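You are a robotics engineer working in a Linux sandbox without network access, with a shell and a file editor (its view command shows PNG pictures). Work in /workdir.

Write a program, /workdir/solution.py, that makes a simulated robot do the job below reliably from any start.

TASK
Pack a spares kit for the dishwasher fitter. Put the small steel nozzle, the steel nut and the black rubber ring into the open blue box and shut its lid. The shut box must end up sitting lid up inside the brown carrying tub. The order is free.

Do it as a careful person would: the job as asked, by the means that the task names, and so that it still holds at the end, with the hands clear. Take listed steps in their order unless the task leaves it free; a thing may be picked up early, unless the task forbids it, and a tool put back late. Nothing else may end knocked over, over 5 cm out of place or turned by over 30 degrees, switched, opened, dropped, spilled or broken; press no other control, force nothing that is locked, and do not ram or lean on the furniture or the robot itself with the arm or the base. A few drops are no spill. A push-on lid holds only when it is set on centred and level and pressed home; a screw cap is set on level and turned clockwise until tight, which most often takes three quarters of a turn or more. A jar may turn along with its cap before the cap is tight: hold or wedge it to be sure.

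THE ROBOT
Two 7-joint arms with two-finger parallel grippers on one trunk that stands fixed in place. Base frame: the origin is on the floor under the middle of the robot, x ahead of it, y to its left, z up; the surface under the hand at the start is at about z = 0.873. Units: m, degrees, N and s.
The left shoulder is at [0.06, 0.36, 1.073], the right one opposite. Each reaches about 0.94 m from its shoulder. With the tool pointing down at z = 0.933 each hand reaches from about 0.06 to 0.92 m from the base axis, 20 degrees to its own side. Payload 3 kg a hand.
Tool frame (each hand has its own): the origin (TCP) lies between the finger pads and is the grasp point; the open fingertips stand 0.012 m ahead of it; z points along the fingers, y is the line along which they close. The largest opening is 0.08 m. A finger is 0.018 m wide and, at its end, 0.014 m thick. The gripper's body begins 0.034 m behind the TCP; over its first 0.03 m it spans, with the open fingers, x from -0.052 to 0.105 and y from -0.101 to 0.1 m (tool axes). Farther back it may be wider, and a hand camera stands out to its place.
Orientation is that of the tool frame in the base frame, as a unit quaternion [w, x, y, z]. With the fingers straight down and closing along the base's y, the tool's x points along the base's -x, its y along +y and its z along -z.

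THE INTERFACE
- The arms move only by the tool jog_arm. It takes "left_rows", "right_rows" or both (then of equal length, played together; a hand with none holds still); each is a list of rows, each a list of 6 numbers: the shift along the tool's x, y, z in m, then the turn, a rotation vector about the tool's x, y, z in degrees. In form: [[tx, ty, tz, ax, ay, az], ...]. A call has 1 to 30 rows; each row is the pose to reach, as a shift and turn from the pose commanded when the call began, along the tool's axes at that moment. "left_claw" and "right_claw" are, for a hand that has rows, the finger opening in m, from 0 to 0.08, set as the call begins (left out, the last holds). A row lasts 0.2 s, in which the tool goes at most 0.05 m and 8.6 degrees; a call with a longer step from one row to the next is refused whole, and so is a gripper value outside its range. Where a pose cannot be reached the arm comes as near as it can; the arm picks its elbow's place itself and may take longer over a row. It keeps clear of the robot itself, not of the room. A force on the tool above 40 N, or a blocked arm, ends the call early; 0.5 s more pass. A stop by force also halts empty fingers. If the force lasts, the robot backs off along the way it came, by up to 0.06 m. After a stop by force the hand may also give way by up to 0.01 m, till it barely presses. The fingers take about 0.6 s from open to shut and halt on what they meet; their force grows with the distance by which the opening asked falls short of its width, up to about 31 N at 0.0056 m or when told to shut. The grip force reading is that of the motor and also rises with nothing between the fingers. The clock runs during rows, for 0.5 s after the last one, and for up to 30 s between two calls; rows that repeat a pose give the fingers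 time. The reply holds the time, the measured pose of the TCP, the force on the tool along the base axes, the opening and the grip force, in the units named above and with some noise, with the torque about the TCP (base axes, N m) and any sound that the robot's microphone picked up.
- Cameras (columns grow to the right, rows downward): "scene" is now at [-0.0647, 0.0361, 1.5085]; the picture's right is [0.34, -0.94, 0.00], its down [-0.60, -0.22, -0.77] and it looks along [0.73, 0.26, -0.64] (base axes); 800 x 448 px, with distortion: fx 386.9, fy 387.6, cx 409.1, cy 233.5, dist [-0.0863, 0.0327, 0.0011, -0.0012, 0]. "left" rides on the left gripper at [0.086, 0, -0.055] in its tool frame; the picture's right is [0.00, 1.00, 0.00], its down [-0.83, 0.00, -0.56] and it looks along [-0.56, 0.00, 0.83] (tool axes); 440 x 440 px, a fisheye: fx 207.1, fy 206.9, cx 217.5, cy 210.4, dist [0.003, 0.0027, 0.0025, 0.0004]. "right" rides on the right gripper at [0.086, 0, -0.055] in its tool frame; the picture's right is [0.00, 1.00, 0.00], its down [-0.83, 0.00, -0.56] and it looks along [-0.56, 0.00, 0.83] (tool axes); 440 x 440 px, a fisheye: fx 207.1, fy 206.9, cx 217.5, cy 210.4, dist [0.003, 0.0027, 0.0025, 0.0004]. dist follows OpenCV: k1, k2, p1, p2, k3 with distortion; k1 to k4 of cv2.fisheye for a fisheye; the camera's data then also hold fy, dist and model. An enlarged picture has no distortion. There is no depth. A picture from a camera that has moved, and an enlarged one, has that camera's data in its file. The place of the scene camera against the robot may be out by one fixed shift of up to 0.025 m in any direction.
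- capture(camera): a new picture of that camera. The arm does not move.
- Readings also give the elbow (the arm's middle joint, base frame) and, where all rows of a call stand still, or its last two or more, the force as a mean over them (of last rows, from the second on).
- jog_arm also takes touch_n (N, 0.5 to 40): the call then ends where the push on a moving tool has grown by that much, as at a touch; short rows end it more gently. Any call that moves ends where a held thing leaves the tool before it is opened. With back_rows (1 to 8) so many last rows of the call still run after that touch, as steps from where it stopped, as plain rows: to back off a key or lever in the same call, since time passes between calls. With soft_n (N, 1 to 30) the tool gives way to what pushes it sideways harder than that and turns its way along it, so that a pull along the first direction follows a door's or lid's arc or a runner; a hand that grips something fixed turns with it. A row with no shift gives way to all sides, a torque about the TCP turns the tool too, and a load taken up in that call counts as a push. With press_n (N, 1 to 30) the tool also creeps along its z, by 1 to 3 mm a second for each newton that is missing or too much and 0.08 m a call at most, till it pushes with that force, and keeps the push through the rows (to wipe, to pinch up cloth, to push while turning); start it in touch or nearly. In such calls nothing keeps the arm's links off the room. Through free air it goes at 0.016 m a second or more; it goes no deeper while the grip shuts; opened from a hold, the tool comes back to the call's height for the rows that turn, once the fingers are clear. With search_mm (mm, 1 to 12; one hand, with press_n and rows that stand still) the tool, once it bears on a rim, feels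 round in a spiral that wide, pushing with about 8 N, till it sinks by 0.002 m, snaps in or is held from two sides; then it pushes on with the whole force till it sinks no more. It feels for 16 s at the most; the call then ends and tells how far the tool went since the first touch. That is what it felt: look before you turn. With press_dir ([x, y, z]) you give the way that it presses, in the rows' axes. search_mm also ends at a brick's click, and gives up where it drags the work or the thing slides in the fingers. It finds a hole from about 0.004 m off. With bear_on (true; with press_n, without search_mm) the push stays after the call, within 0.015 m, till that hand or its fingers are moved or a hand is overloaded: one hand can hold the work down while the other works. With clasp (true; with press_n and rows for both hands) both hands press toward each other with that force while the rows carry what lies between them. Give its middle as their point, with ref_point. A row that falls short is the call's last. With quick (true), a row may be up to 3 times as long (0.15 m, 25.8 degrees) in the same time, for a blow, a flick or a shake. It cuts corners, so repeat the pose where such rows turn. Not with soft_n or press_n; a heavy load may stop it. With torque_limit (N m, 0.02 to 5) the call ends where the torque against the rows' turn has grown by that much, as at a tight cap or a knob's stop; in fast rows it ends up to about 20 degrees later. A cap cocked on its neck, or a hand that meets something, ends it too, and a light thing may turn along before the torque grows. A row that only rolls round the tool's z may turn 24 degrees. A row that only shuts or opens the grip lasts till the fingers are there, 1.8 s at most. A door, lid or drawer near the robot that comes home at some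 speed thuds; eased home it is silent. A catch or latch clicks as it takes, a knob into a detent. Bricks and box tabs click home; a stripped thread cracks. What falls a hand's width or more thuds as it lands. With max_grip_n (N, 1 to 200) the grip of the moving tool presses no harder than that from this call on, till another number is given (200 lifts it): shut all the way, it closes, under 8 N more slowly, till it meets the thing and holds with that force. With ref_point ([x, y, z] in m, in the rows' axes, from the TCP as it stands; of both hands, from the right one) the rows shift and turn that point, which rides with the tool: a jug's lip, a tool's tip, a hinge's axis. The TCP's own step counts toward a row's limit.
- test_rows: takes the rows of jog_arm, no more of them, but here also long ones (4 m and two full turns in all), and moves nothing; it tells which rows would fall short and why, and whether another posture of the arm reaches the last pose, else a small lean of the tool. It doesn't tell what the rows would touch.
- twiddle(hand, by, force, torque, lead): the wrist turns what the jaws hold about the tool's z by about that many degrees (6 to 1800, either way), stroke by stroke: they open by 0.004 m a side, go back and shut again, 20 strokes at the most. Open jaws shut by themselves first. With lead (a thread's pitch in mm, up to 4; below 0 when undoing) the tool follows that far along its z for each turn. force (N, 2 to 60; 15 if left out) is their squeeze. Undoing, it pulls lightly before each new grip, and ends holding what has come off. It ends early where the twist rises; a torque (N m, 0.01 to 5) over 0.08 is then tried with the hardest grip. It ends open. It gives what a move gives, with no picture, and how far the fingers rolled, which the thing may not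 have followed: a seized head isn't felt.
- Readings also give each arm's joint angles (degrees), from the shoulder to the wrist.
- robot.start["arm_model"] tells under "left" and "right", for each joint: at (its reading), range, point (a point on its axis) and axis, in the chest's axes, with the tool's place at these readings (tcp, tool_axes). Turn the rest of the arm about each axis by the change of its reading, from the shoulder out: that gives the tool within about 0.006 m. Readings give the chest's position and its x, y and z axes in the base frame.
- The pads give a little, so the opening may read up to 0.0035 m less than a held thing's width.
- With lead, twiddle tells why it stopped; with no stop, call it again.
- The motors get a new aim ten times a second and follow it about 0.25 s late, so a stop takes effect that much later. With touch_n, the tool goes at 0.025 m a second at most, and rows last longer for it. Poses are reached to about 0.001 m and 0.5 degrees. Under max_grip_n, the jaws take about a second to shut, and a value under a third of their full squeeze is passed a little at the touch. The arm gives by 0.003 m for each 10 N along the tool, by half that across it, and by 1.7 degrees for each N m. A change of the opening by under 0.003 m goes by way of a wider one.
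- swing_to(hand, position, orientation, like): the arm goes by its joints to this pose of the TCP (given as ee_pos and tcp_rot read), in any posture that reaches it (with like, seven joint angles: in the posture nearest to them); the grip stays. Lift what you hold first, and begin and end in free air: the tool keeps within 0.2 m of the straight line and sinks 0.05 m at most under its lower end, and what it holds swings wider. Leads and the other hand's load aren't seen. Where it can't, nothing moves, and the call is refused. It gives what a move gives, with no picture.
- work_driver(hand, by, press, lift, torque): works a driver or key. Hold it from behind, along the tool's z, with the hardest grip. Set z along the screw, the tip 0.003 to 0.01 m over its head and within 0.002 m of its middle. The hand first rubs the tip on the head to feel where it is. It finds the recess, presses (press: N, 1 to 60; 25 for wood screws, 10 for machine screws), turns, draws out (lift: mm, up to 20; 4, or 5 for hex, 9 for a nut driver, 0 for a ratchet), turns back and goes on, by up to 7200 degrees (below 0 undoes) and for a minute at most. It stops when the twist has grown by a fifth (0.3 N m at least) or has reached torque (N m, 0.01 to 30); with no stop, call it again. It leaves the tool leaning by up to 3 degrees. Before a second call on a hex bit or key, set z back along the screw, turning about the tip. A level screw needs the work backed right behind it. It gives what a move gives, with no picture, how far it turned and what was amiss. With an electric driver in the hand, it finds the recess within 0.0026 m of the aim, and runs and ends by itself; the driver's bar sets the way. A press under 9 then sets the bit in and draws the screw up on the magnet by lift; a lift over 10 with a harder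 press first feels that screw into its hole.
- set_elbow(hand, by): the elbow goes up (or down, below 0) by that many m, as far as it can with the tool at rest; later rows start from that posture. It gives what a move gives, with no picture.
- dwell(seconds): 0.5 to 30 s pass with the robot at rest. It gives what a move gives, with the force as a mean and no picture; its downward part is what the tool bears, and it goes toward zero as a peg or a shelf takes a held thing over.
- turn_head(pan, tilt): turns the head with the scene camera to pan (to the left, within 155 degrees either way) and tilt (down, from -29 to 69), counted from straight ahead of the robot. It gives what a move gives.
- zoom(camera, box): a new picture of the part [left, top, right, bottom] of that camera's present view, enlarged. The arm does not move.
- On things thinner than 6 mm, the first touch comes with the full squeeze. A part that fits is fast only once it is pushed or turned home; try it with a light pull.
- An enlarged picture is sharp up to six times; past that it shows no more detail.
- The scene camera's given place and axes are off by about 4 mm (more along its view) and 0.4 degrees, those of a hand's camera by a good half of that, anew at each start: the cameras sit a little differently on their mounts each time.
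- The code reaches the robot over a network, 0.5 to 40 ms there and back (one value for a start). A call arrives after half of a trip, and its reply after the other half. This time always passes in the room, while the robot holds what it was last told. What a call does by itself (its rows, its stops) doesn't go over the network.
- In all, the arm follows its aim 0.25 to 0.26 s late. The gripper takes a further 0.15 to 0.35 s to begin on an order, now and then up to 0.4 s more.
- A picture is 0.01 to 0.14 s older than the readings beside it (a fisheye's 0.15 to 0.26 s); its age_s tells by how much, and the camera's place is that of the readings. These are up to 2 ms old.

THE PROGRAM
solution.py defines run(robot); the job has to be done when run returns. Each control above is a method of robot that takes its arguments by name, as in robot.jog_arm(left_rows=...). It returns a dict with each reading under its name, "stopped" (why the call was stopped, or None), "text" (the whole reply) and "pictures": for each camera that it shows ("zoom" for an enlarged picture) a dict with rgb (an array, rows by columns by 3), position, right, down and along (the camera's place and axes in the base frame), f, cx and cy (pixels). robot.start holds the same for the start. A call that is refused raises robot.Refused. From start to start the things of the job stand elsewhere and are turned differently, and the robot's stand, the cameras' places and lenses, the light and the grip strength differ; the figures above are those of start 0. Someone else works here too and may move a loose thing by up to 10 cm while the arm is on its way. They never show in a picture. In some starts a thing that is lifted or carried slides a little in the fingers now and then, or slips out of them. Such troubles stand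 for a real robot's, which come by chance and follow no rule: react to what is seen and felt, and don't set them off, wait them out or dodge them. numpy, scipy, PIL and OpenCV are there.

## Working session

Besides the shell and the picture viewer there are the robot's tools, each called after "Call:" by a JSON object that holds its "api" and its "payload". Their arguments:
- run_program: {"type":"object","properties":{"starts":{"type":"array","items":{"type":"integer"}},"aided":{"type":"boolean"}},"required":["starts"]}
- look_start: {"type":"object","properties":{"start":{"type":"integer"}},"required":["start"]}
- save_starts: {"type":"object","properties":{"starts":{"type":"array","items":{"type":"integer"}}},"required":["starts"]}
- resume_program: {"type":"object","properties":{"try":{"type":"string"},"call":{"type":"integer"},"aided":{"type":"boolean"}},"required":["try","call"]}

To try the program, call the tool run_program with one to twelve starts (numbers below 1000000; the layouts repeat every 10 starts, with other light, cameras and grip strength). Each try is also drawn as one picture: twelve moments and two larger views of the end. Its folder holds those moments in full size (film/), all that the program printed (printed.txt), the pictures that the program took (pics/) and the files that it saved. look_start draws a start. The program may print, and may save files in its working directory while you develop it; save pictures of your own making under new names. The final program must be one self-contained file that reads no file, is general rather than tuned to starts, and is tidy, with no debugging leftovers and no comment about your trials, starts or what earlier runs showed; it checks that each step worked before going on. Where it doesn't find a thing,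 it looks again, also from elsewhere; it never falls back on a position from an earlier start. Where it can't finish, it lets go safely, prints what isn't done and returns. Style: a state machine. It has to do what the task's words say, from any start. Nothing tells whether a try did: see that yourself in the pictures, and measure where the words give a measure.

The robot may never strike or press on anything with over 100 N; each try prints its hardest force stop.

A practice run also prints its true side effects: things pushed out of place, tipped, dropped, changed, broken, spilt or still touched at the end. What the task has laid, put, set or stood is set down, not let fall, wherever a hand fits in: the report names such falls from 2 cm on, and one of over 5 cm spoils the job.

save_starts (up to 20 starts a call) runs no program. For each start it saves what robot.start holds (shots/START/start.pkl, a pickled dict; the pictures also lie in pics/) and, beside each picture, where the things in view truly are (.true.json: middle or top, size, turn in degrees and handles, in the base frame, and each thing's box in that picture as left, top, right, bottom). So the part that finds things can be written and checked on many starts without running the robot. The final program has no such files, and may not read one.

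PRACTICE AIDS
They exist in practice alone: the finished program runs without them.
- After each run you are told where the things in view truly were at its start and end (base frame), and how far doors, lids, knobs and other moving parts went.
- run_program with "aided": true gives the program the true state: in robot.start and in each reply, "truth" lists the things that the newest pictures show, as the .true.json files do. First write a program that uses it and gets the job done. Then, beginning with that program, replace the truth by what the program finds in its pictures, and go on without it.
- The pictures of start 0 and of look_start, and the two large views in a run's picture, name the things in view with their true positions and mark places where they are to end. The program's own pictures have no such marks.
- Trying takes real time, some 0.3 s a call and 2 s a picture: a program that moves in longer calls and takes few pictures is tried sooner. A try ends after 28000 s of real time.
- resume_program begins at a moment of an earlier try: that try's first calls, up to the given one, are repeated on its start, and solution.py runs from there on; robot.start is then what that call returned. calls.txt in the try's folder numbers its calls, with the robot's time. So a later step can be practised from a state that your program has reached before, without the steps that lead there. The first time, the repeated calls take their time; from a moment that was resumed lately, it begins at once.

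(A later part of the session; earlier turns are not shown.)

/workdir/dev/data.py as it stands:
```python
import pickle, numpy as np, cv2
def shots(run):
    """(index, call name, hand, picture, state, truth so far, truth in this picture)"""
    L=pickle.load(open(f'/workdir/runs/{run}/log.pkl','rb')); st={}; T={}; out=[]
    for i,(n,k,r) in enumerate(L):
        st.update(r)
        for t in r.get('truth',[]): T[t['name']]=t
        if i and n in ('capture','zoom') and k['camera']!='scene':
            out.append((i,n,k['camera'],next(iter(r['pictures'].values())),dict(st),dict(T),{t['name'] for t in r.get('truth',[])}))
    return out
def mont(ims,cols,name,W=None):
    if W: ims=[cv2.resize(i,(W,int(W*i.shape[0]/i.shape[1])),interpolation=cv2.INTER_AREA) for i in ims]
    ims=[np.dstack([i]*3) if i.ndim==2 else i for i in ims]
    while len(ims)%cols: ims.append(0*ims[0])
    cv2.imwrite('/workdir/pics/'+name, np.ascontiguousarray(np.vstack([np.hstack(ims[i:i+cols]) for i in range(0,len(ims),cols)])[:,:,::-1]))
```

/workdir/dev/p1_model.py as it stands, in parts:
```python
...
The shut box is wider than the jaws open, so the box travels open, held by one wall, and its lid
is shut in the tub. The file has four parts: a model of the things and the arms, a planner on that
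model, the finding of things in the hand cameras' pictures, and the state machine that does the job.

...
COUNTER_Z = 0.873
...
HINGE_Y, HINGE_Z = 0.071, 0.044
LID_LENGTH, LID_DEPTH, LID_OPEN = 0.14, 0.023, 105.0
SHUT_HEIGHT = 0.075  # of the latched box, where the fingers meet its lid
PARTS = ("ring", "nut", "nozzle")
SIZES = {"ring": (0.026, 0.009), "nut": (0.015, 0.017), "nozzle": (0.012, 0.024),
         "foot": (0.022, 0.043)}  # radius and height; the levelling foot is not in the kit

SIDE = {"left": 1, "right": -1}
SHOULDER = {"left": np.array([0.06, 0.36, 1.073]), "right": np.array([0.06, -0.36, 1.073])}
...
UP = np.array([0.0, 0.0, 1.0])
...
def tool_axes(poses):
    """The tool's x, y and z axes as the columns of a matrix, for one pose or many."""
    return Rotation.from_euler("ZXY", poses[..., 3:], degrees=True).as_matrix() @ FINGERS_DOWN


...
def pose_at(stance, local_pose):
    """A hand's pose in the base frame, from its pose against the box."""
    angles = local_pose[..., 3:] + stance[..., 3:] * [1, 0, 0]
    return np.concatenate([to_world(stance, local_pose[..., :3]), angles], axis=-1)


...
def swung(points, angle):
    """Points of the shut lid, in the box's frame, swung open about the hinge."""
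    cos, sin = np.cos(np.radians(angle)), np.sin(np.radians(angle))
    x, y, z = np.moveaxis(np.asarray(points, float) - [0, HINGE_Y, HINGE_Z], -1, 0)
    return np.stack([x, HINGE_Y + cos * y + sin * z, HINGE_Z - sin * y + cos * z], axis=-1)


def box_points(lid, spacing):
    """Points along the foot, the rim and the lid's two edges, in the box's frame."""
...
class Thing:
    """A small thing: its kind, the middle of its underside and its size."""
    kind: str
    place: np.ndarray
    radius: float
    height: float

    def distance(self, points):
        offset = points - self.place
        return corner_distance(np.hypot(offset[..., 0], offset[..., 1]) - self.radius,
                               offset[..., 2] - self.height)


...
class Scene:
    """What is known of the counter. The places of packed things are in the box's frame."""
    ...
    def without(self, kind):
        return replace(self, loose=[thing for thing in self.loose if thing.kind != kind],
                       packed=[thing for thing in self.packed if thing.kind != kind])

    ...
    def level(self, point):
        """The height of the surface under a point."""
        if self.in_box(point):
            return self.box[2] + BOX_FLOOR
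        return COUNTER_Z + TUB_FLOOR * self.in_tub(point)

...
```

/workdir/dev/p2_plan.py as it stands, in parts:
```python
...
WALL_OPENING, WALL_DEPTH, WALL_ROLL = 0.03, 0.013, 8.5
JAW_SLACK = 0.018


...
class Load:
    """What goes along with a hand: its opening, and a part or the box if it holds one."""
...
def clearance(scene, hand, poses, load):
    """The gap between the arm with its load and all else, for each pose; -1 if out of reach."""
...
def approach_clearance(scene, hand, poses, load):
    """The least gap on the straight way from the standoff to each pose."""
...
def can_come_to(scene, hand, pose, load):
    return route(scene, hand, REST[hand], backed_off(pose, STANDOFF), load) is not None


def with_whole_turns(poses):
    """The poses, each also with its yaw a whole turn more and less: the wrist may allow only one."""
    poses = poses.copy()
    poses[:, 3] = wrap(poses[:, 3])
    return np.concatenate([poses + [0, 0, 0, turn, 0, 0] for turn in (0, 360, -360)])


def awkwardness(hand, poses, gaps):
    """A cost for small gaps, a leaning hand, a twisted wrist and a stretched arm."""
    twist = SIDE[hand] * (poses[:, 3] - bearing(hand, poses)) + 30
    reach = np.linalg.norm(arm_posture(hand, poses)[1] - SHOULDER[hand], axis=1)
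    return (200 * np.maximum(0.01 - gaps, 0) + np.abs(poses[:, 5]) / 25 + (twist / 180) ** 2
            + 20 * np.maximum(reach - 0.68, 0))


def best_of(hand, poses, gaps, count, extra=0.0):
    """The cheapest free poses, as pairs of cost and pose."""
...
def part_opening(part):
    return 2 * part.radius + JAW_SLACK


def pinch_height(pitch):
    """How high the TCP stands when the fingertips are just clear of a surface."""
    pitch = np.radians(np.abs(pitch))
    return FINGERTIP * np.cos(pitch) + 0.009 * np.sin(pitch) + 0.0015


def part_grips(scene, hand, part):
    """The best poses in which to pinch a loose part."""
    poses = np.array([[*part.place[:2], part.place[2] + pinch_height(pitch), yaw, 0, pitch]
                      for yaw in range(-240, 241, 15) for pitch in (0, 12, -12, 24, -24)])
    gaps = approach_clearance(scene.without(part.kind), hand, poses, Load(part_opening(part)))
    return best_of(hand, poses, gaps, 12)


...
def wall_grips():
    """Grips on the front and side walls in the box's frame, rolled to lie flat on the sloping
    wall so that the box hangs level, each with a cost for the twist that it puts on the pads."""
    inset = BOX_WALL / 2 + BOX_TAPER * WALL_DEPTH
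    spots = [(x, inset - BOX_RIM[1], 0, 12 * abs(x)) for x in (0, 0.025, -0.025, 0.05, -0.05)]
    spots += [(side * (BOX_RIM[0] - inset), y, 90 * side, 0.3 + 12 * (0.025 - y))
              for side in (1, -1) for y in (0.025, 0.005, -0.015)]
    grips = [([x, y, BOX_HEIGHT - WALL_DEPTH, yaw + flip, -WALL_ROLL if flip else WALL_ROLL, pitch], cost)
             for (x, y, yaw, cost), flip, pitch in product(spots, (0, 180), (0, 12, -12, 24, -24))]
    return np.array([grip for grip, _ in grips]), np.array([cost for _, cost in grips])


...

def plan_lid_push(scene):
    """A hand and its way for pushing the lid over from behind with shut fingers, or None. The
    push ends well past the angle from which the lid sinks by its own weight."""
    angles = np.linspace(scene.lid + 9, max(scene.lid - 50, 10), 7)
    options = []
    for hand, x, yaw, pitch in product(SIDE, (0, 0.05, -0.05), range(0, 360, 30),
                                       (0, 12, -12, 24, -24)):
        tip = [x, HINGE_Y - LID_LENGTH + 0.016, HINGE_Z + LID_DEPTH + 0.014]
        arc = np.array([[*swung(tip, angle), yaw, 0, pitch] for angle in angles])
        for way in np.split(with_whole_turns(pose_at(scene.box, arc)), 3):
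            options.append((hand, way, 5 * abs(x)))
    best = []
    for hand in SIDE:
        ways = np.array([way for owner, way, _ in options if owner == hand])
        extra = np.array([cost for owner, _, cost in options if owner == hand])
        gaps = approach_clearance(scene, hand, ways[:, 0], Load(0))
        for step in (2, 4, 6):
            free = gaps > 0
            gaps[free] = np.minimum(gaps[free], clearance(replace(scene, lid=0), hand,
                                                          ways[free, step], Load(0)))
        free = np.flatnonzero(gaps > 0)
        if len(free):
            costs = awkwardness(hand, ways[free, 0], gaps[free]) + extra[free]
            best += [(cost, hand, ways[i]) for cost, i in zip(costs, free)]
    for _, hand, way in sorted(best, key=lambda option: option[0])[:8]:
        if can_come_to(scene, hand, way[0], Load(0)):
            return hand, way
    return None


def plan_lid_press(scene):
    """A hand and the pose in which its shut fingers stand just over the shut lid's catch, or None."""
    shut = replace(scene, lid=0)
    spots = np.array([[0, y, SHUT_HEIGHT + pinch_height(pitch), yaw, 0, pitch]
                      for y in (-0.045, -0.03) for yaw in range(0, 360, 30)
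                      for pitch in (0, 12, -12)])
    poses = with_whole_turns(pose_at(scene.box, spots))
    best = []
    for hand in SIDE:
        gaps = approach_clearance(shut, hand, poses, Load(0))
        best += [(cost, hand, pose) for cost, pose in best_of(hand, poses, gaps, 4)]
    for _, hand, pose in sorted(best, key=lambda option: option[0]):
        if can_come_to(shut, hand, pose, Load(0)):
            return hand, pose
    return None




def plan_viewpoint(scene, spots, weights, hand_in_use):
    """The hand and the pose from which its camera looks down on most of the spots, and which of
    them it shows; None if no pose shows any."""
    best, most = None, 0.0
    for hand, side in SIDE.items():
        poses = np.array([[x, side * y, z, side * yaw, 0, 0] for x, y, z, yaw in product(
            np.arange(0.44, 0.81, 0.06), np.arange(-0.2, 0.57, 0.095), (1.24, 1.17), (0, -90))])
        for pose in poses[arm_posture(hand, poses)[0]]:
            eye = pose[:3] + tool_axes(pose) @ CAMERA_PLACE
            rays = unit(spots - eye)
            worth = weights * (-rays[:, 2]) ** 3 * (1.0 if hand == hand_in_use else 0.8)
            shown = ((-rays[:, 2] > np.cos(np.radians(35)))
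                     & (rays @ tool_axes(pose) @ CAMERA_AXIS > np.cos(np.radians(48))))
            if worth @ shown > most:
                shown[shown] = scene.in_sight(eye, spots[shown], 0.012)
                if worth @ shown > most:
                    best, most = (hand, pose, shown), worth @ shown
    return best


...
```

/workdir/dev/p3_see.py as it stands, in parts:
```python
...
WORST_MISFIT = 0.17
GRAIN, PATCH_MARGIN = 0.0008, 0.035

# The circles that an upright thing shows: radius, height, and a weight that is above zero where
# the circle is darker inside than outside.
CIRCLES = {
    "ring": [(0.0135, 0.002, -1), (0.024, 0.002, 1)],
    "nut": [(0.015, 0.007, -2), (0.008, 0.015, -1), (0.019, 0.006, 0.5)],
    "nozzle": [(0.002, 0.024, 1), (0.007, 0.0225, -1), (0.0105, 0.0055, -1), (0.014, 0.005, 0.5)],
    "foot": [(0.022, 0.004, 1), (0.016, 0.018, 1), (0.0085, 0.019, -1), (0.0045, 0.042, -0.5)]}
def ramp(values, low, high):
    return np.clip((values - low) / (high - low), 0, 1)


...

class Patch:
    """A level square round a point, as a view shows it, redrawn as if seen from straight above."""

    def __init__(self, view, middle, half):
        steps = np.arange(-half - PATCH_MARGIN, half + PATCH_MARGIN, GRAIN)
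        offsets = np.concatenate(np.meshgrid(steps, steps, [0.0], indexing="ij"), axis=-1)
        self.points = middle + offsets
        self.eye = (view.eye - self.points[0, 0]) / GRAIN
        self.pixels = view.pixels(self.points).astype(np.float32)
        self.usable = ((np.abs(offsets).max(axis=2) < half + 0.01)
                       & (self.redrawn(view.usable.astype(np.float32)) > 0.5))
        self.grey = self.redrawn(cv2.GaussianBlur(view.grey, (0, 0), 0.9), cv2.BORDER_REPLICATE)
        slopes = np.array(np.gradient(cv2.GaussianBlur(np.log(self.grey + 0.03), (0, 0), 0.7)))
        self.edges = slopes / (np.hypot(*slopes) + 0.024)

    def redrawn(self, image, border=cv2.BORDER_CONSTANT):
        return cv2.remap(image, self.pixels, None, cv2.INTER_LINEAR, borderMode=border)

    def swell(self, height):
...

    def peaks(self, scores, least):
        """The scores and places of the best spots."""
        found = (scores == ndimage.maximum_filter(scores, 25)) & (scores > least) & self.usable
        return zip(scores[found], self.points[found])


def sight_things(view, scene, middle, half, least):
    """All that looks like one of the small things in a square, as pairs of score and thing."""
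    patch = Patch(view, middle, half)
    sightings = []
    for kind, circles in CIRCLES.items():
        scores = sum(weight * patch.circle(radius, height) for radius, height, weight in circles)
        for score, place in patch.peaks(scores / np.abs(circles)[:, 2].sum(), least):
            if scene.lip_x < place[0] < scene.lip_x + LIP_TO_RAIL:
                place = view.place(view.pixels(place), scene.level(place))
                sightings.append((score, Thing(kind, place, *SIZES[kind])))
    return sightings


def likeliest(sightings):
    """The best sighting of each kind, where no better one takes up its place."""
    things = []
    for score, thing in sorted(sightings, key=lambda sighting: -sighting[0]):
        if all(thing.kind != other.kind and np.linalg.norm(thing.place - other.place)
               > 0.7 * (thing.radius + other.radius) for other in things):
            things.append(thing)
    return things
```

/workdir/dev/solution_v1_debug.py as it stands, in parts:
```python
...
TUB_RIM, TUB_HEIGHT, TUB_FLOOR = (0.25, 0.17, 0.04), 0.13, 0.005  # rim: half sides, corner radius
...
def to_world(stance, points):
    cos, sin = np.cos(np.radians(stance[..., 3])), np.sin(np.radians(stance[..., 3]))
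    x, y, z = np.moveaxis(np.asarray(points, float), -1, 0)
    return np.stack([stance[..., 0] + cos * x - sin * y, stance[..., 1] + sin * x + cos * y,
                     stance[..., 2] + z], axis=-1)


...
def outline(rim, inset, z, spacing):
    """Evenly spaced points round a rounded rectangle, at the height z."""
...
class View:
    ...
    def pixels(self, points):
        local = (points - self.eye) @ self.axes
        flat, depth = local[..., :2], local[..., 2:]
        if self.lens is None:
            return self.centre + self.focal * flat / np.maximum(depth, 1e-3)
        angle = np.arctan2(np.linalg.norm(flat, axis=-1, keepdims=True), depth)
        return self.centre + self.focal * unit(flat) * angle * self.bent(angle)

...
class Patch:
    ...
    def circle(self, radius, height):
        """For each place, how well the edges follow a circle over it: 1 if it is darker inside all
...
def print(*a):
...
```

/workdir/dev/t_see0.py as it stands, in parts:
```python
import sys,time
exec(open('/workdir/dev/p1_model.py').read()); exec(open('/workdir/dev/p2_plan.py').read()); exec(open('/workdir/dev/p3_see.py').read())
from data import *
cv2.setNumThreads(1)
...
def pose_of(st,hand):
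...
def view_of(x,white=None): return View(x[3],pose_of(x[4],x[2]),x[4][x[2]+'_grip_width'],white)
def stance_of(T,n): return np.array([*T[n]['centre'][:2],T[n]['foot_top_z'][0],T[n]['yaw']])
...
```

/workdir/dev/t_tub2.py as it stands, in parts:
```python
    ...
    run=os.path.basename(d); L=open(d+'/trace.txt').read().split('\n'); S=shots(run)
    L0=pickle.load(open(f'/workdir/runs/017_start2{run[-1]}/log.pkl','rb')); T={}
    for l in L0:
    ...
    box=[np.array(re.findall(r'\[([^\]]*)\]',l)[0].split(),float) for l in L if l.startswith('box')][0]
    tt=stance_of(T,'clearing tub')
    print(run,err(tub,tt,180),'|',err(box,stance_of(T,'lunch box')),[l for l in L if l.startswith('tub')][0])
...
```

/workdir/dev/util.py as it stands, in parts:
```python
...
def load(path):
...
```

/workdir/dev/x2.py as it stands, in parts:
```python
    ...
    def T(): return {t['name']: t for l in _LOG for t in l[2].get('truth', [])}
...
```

View /workdir/pics/tub.png

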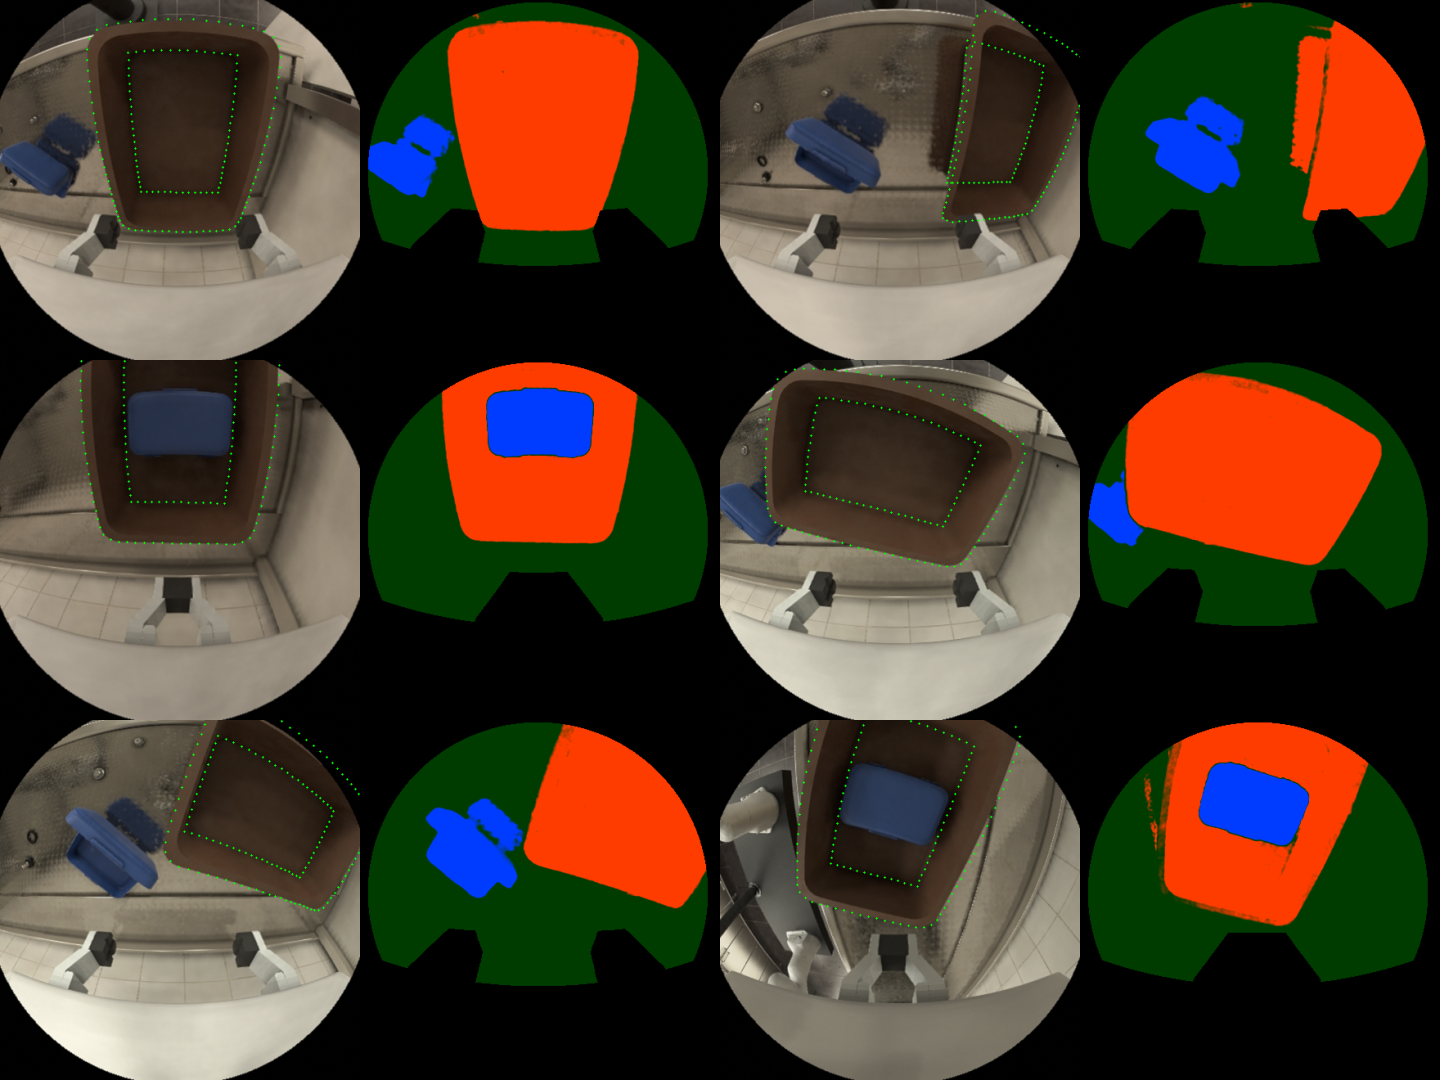

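```bash
cd /workdir/dev; cat > t_tub3.py <<'P'
from t_see0 import *
ims=[]
for run,idx in (('019_start33',(-4,-1)),('018_start31',None)):
    S=[x for x in shots(run) if x[1]=='capture']
    L0=pickle.load(open(f'/workdir/runs/017_start2{run[-1]}/log.pkl','rb')); T={}
    for l in L0:
        for t in l[2].get('truth',[]): T.setdefault(t['name'],t)
    tt=stance_of(T,'clearing tub')
    for x in S:
        p=pose_of(x[4],x[2]); v=view_of(x)
        if p[2]<1.15 or v.brown.sum()<15000: continue
        im=x[3]['rgb'].copy()
        for q in v.pixels(to_world(tt,outline(TUB_RIM,0,TUB_HEIGHT,0.02))): cv2.circle(im,tuple(np.round(q).astype(int)),1,(0,255,0),-1)
        cv2.putText(im,f"{run[-2:]} {x[0]} {x[2]} {p[:4].round(2)} {x[3].get('age_s')}",(3,430),0,0.45,(255,0,0),1); ims.append(im)
mont(ims[:16],4,'tub.png')
P
python t_tub3.py; cat /workdir/runs/019_start33/printed.txt; ls /workdir/runs/019_start33
```

```text
135 The kit is packed, shut and in the tub.
cpu 43 pics 40
calls.txt
film
film.png
log.pkl
pics
printed.txt
solution.py
trace.txt
```

View /workdir/pics/tub.png

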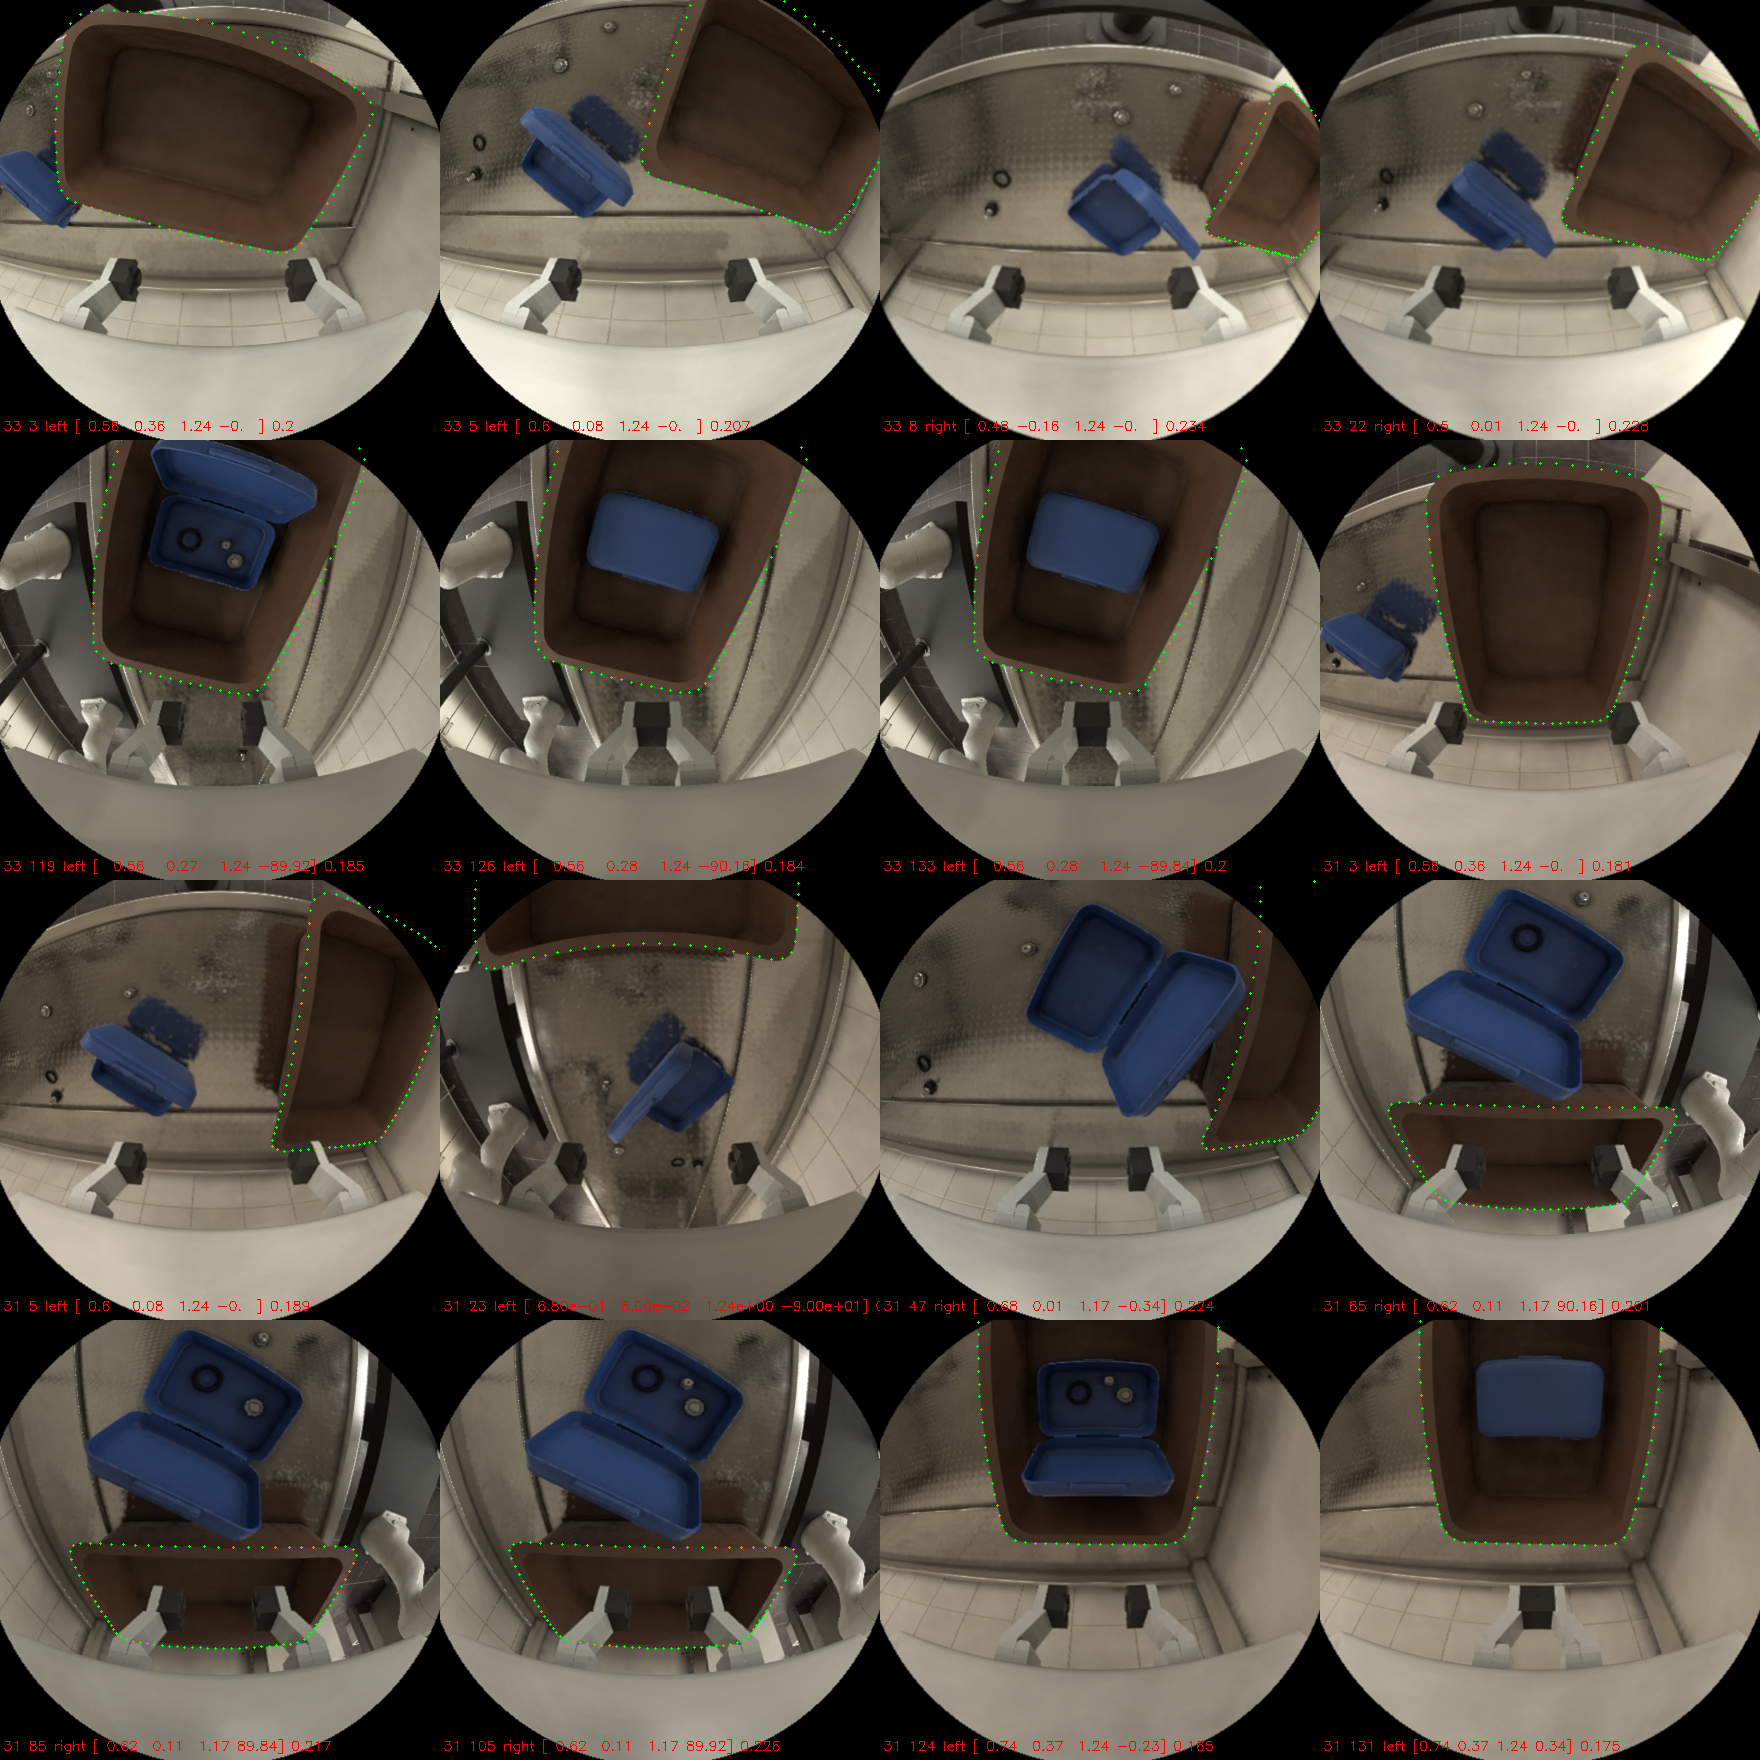

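```bash
cd /workdir/dev; mkdir -p v1; cp p1_model.py p2_plan.py p3_see.py p4_job.py v1/
python - <<'P'
import re
def sub(f,a,b,n=1):
    s=open(f).read(); assert s.count(a)>=1,(f,a); assert n!=1 or s.count(a)==1,(f,a,s.count(a)); open(f,'w').write(s.replace(a,b))
# ---- model
f='p1_model.py'
sub(f,'''is shut in the tub. The file has four parts: a model of the things and the arms, a planner on that
model, the finding of things in the hand cameras' pictures, and the state machine that does the job.''',
'''is shut in the tub. The file holds, in this order: a model of the things and the arms, a planner on
that model, the finding of things in the hand cameras' pictures, the arms' moves, and the state
machine that does the job.''')
sub(f,'''SHUT_HEIGHT = 0.075''','''RIB, RIB_LENGTH = np.array([0, -0.0725, 0.05]), 0.07  # along the front of the shut lid
SHUT_HEIGHT = 0.075''')
sub(f,'''is not in the kit
''','''is not in the kit
FALLEN_SIZE = (0.017, 0.028)  # of the nut or the nozzle, however it lies
''')
sub(f,'''    height: float

''','''    height: float
    upright: bool = True

''')
# ---- plan
f='p2_plan.py'
sub(f,'''    """The best poses in which to pinch a loose part."""
    poses = np.array([[*part.place[:2], part.place[2] + pinch_height(pitch), yaw, 0, pitch]
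                      for yaw in range(-240, 241, 15) for pitch in (0, 12, -12, 24, -24)])
    gaps = approach_clearance(scene.without(part.kind), hand, poses, Load(part_opening(part)))
    return best_of(hand, poses, gaps, 12)
''','''    """The best poses in which to pinch a loose part, a little off its middle if it lies against
    something."""
    spots = np.array([[x, 0, pinch_height(pitch), 0, 0, pitch]
                      for x in (0, 0.005, -0.005) for pitch in PITCHES])
    poses = np.vstack([pose_at(np.r_[part.place, yaw], spots) for yaw in range(-240, 241, 15)])
    gaps = approach_clearance(scene.without(part.kind), hand, poses, Load(part_opening(part)))
    return best_of(hand, poses, gaps, 12, 600 * np.linalg.norm(poses[:, :2] - part.place[:2], axis=1))
''')
sub(f,'JAW_SLACK = 0.018\n','JAW_SLACK, WIDEST_OPENING = 0.018, 0.08\nPITCHES = (0, 12, -12, 24, -24)\n')
sub(f,'product(spots, (0, 180), (0, 12, -12, 24, -24))','product(spots, (0, 180), PITCHES)')
s=open(f).read(); a=s.index('def plan_lid_push'); b=s.index('def plan_lid_press')
s=s[:a]+'''def plan_lid_swing(scene, arcs, extra, load):
    """A hand and the best of these ways round the hinge, which are given in the box's frame, or
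    None. The hand touches the lid from the second pose on, so only the first has to clear it."""
    ways = with_whole_turns(pose_at(scene.box, arcs.reshape(-1, 6))).reshape(-1, *arcs.shape[1:])
    options = []
    for hand in SIDE:
        gaps = approach_clearance(scene, hand, ways[:, 0], load)
        for poses in ways.swapaxes(0, 1)[3::2]:
            free = gaps > 0
            gaps[free] = np.minimum(gaps[free], clearance(replace(scene, lid=0), hand, poses[free], load))
        costs = awkwardness(hand, ways[:, 0], gaps) + np.tile(extra, 3)
        options += [(costs[i], hand, ways[i]) for i in np.flatnonzero(gaps > 0)]
    for _, hand, way in sorted(options, key=lambda option: option[0])[:8]:
        if can_come_to(scene, hand, way[0], load):
            return hand, way
    return None


def plan_lid_push(scene):
    """A hand and its way for pushing the lid over from behind with shut fingers, or None. The
    push ends well past the angle from which the lid sinks by its own weight."""
    arcs = np.array([[[*swung([x, HINGE_Y - LID_LENGTH + 0.016, HINGE_Z + LID_DEPTH + 0.014], angle),
                       yaw, 0, pitch] for angle in np.linspace(LID_OPEN + 9, LID_OPEN - 50, 8)]
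                     for x, yaw, pitch in product((0, 0.05, -0.05), range(0, 360, 30), PITCHES)])
    return plan_lid_swing(scene, arcs, 5 * np.abs(arcs[:, 0, 0]), Load(0))


def plan_lid_lift(scene):
    """A hand and its way for opening a lid that has fallen shut, or None. The way begins in front
    of the rib; the corners of the fingertips pinch the rib's ends and take it round the hinge."""
    if scene.distance(to_world(scene.box, box_points(LID_OPEN, 0.02)[1])).min() < 0:
        return None
    path = [RIB - [0, 0.02, 0]] + [swung(RIB, angle) for angle in np.linspace(0, LID_OPEN - 4, 9)]
    arcs = []
    for side, lean in product((1, -1), (0, 12, 24)):
        pose = np.array([0, 0, 0, 90 * side, 0, -lean * side])
        corner = tool_axes(pose) @ [-0.006 * side, 0, 0.01]
        arcs.append([np.r_[point - corner, pose[3:]] for point in path])
    return plan_lid_swing(scene, np.array(arcs), np.zeros(len(arcs)), Load(WIDEST_OPENING))


'''+s[b:]
s=s.replace('\n\n\n\n\ndef plan_viewpoint','\n\n\ndef plan_viewpoint')
open(f,'w').write(s)
# ---- see
f='p3_see.py'
sub(f,'''GRAIN, PATCH_MARGIN = 0.0008, 0.035
''','''GRAIN, PATCH_MARGIN = 0.0008, 0.035
LEAST_LUMP = 0.22
''')
s=open(f).read(); a=s.index('        self.grey = self.redrawn(cv2.Gauss'); b=s.index('    def redrawn')
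s=s[:a]+'''        grey = self.redrawn(cv2.GaussianBlur(view.grey, (0, 0), 0.9), cv2.BORDER_REPLICATE)
        self.light = np.log(grey + 0.03)
        self.coloured = self.redrawn(view.blue + view.brown)
        slopes = np.array(np.gradient(blurred(self.light, 0.00056)))
        self.edges = slopes / (np.hypot(*slopes) + 0.024)

'''+s[b:]
s=s.replace('''class Patch:''','''def blurred(image, spread):
    return cv2.GaussianBlur(image, (0, 0), spread / GRAIN)


class Patch:''')
s=s.replace('''    def peaks(self''','''    def lumps(self):
        """For each place, how much brighter it is than the darkest bit of its surroundings on
        every side, unless it is blue or brown: bare steel shows so, however it lies."""
        light, reach = blurred(self.light, 0.0015), int(0.02 / GRAIN)
        sides = []
        for angle in np.radians(range(0, 360, 30)):
            ends = reach + np.outer((0.01, 0.019), (np.cos(angle), np.sin(angle))) / GRAIN
            spoke = np.zeros((2 * reach + 1,) * 2, np.uint8)
            sides.append(cv2.erode(light, cv2.line(spoke, *np.round(ends).astype(int).tolist(), 1)))
        return (blurred(self.light, 0.005) - np.max(sides, axis=0)) * (1 - blurred(self.coloured, 0.003))

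    def middle_of_lump(self, place):
        for _ in range(4):
            distance = np.linalg.norm(self.points - place, axis=2)
            outside = np.median(self.light[(0.016 < distance) & (distance < 0.02)])
            weights = ramp(self.light - outside, 0.05, 0.22) * (distance < 0.016) + 1e-3 * (distance < 0.002)
            place = np.tensordot(weights, self.points, 2) / weights.sum()
        return place

    def peaks(self''')
a=s.index('def sight_things'); b=s.index('def likeliest')
s=s[:a]+'''def sight_upright(view, scene, middle, half, least):
    """All that looks like an upright small thing in a square, as pairs of score and thing."""
    patch = Patch(view, middle, half)
    sightings = []
    for kind, circles in CIRCLES.items():
        scores = sum(weight * patch.circle(radius, height) for radius, height, weight in circles)
        for score, place in patch.peaks(scores / np.abs(circles)[:, 2].sum(), least):
            place = view.place(view.pixels(place), scene.level(place))
            sightings.append((score, Thing(kind, place, *SIZES[kind])))
    return sightings


def sight_fallen(view, scene, middle, half):
    """All that may be a fallen nut or nozzle in a square, with scores below any upright thing's."""
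    patch = Patch(view, middle, half)
    sightings = []
    for score, place in patch.peaks(patch.lumps(), LEAST_LUMP):
        lift = FALLEN_SIZE[1] / 2
        place = view.place(view.pixels(patch.middle_of_lump(place)), scene.level(place) + lift) - lift * UP
        sightings += [(min(score / 2, 0.4), Thing(kind, place, *FALLEN_SIZE, upright=False))
                      for kind in ("nut", "nozzle")]
    return sightings


'''+s[b:]
open(f,'w').write(s)
P
cat > t_fall.py <<'P'
from t_see0 import *
import glob,os,re
NAMES = {'nut': 'wash arm nut', 'nozzle': 'rinse nozzle', 'ring': 'drain seal','foot':'levelling foot'}
fp=[];tp=[]
for d in sorted(glob.glob('/workdir/runs/023*')+glob.glob('/workdir/runs/017*')):
    run=os.path.basename(d); S=shots(run); first={}
    for x in S:
        for n,t in x[5].items(): first.setdefault(n,t)
    for x in S:
        if x[1]=='capture': wide=view_of(x); continue
        if x[4][x[2]+'_ee_pos'][2]<1.1: continue
        T={**first,**x[5]}; v=view_of(x,wide.white); mid=v.place(np.array(v.shape[::-1])/2,COUNTER_Z)
        sc=Scene(0.3,stance_of(T,'clearing tub'),stance_of(T,'lunch box'))
        up=sight_upright(v,sc,mid,0.09,0.45); fa=sight_fallen(v,sc,mid,0.09); best=likeliest(up)
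        for s,t in fa[::2]:
            dist={k:np.linalg.norm(t.place[:2]-T[n]['centre'][:2]) for k,n in NAMES.items() if n in T}; k=min(dist,key=dist.get)
            covered=any(np.linalg.norm(t.place-o.place)<0.7*(t.radius+o.radius) for o in best)
            if k in('nut','nozzle') and dist[k]<0.012:
                if T[NAMES[k]]['tilt']: tp.append((run[-2:],x[0],k,T[NAMES[k]]['tilt'],round(2*s,2),round(dist[k]*1000,1),[(o.kind,round(float(ss),2),round(1000*np.linalg.norm(o.place[:2]-T[NAMES[k]]['centre'][:2]))) for ss,o in up if np.linalg.norm(t.place-o.place)<0.02]))
            elif not covered: fp.append((run[-6:],x[0],round(2*s,2),k,round(dist[k],3)))
for t in tp: print(*t)
print(fp)
P
time python t_fall.py
```

```text
21 63 nozzle 104 0.54 3.9 []
21 66 nozzle 104 0.55 3.6 []
21 83 nut 180 0.42 3.5 [('nut', 0.49, 3)]
21 86 nut 180 0.47 4.1 [('nut', 0.49, 3)]
21 102 nozzle 104 0.49 2.7 []
21 105 nozzle 104 0.5 2.6 []
21 121 nozzle 104 0.5 2.2 []
21 143 nozzle 104 0.45 2.0 []
22 80 nut 90 0.39 1.6 []
22 83 nut 90 0.38 1.4 []
22 100 nozzle 180 0.39 3.6 []
22 103 nozzle 180 0.35 3.1 []
22 140 nozzle 104 0.43 5.1 []
22 143 nozzle 104 0.53 3.0 []
23 97 nozzle 104 0.44 2.9 []
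23 100 nozzle 104 0.51 1.5 []
23 135 nozzle 104 0.53 4.3 []
23 138 nozzle 104 0.55 4.1 []
27 97 nozzle 104 0.33 1.1 []
27 116 nut 180 0.35 0.9 [('ring', 0.46, 1), ('nut', 0.54, 2)]
27 119 nut 180 0.49 0.6 [('ring', 0.47, 3), ('nut', 0.55, 1)]
27 135 nozzle 104 0.29 2.5 []
27 138 nozzle 104 0.38 1.9 []
[('tart21', 7, np.float32(0.24), 'nozzle', np.float64(0.291))]
real	4m38.666s
user	4m35.171s
sys	0m3.364s
```

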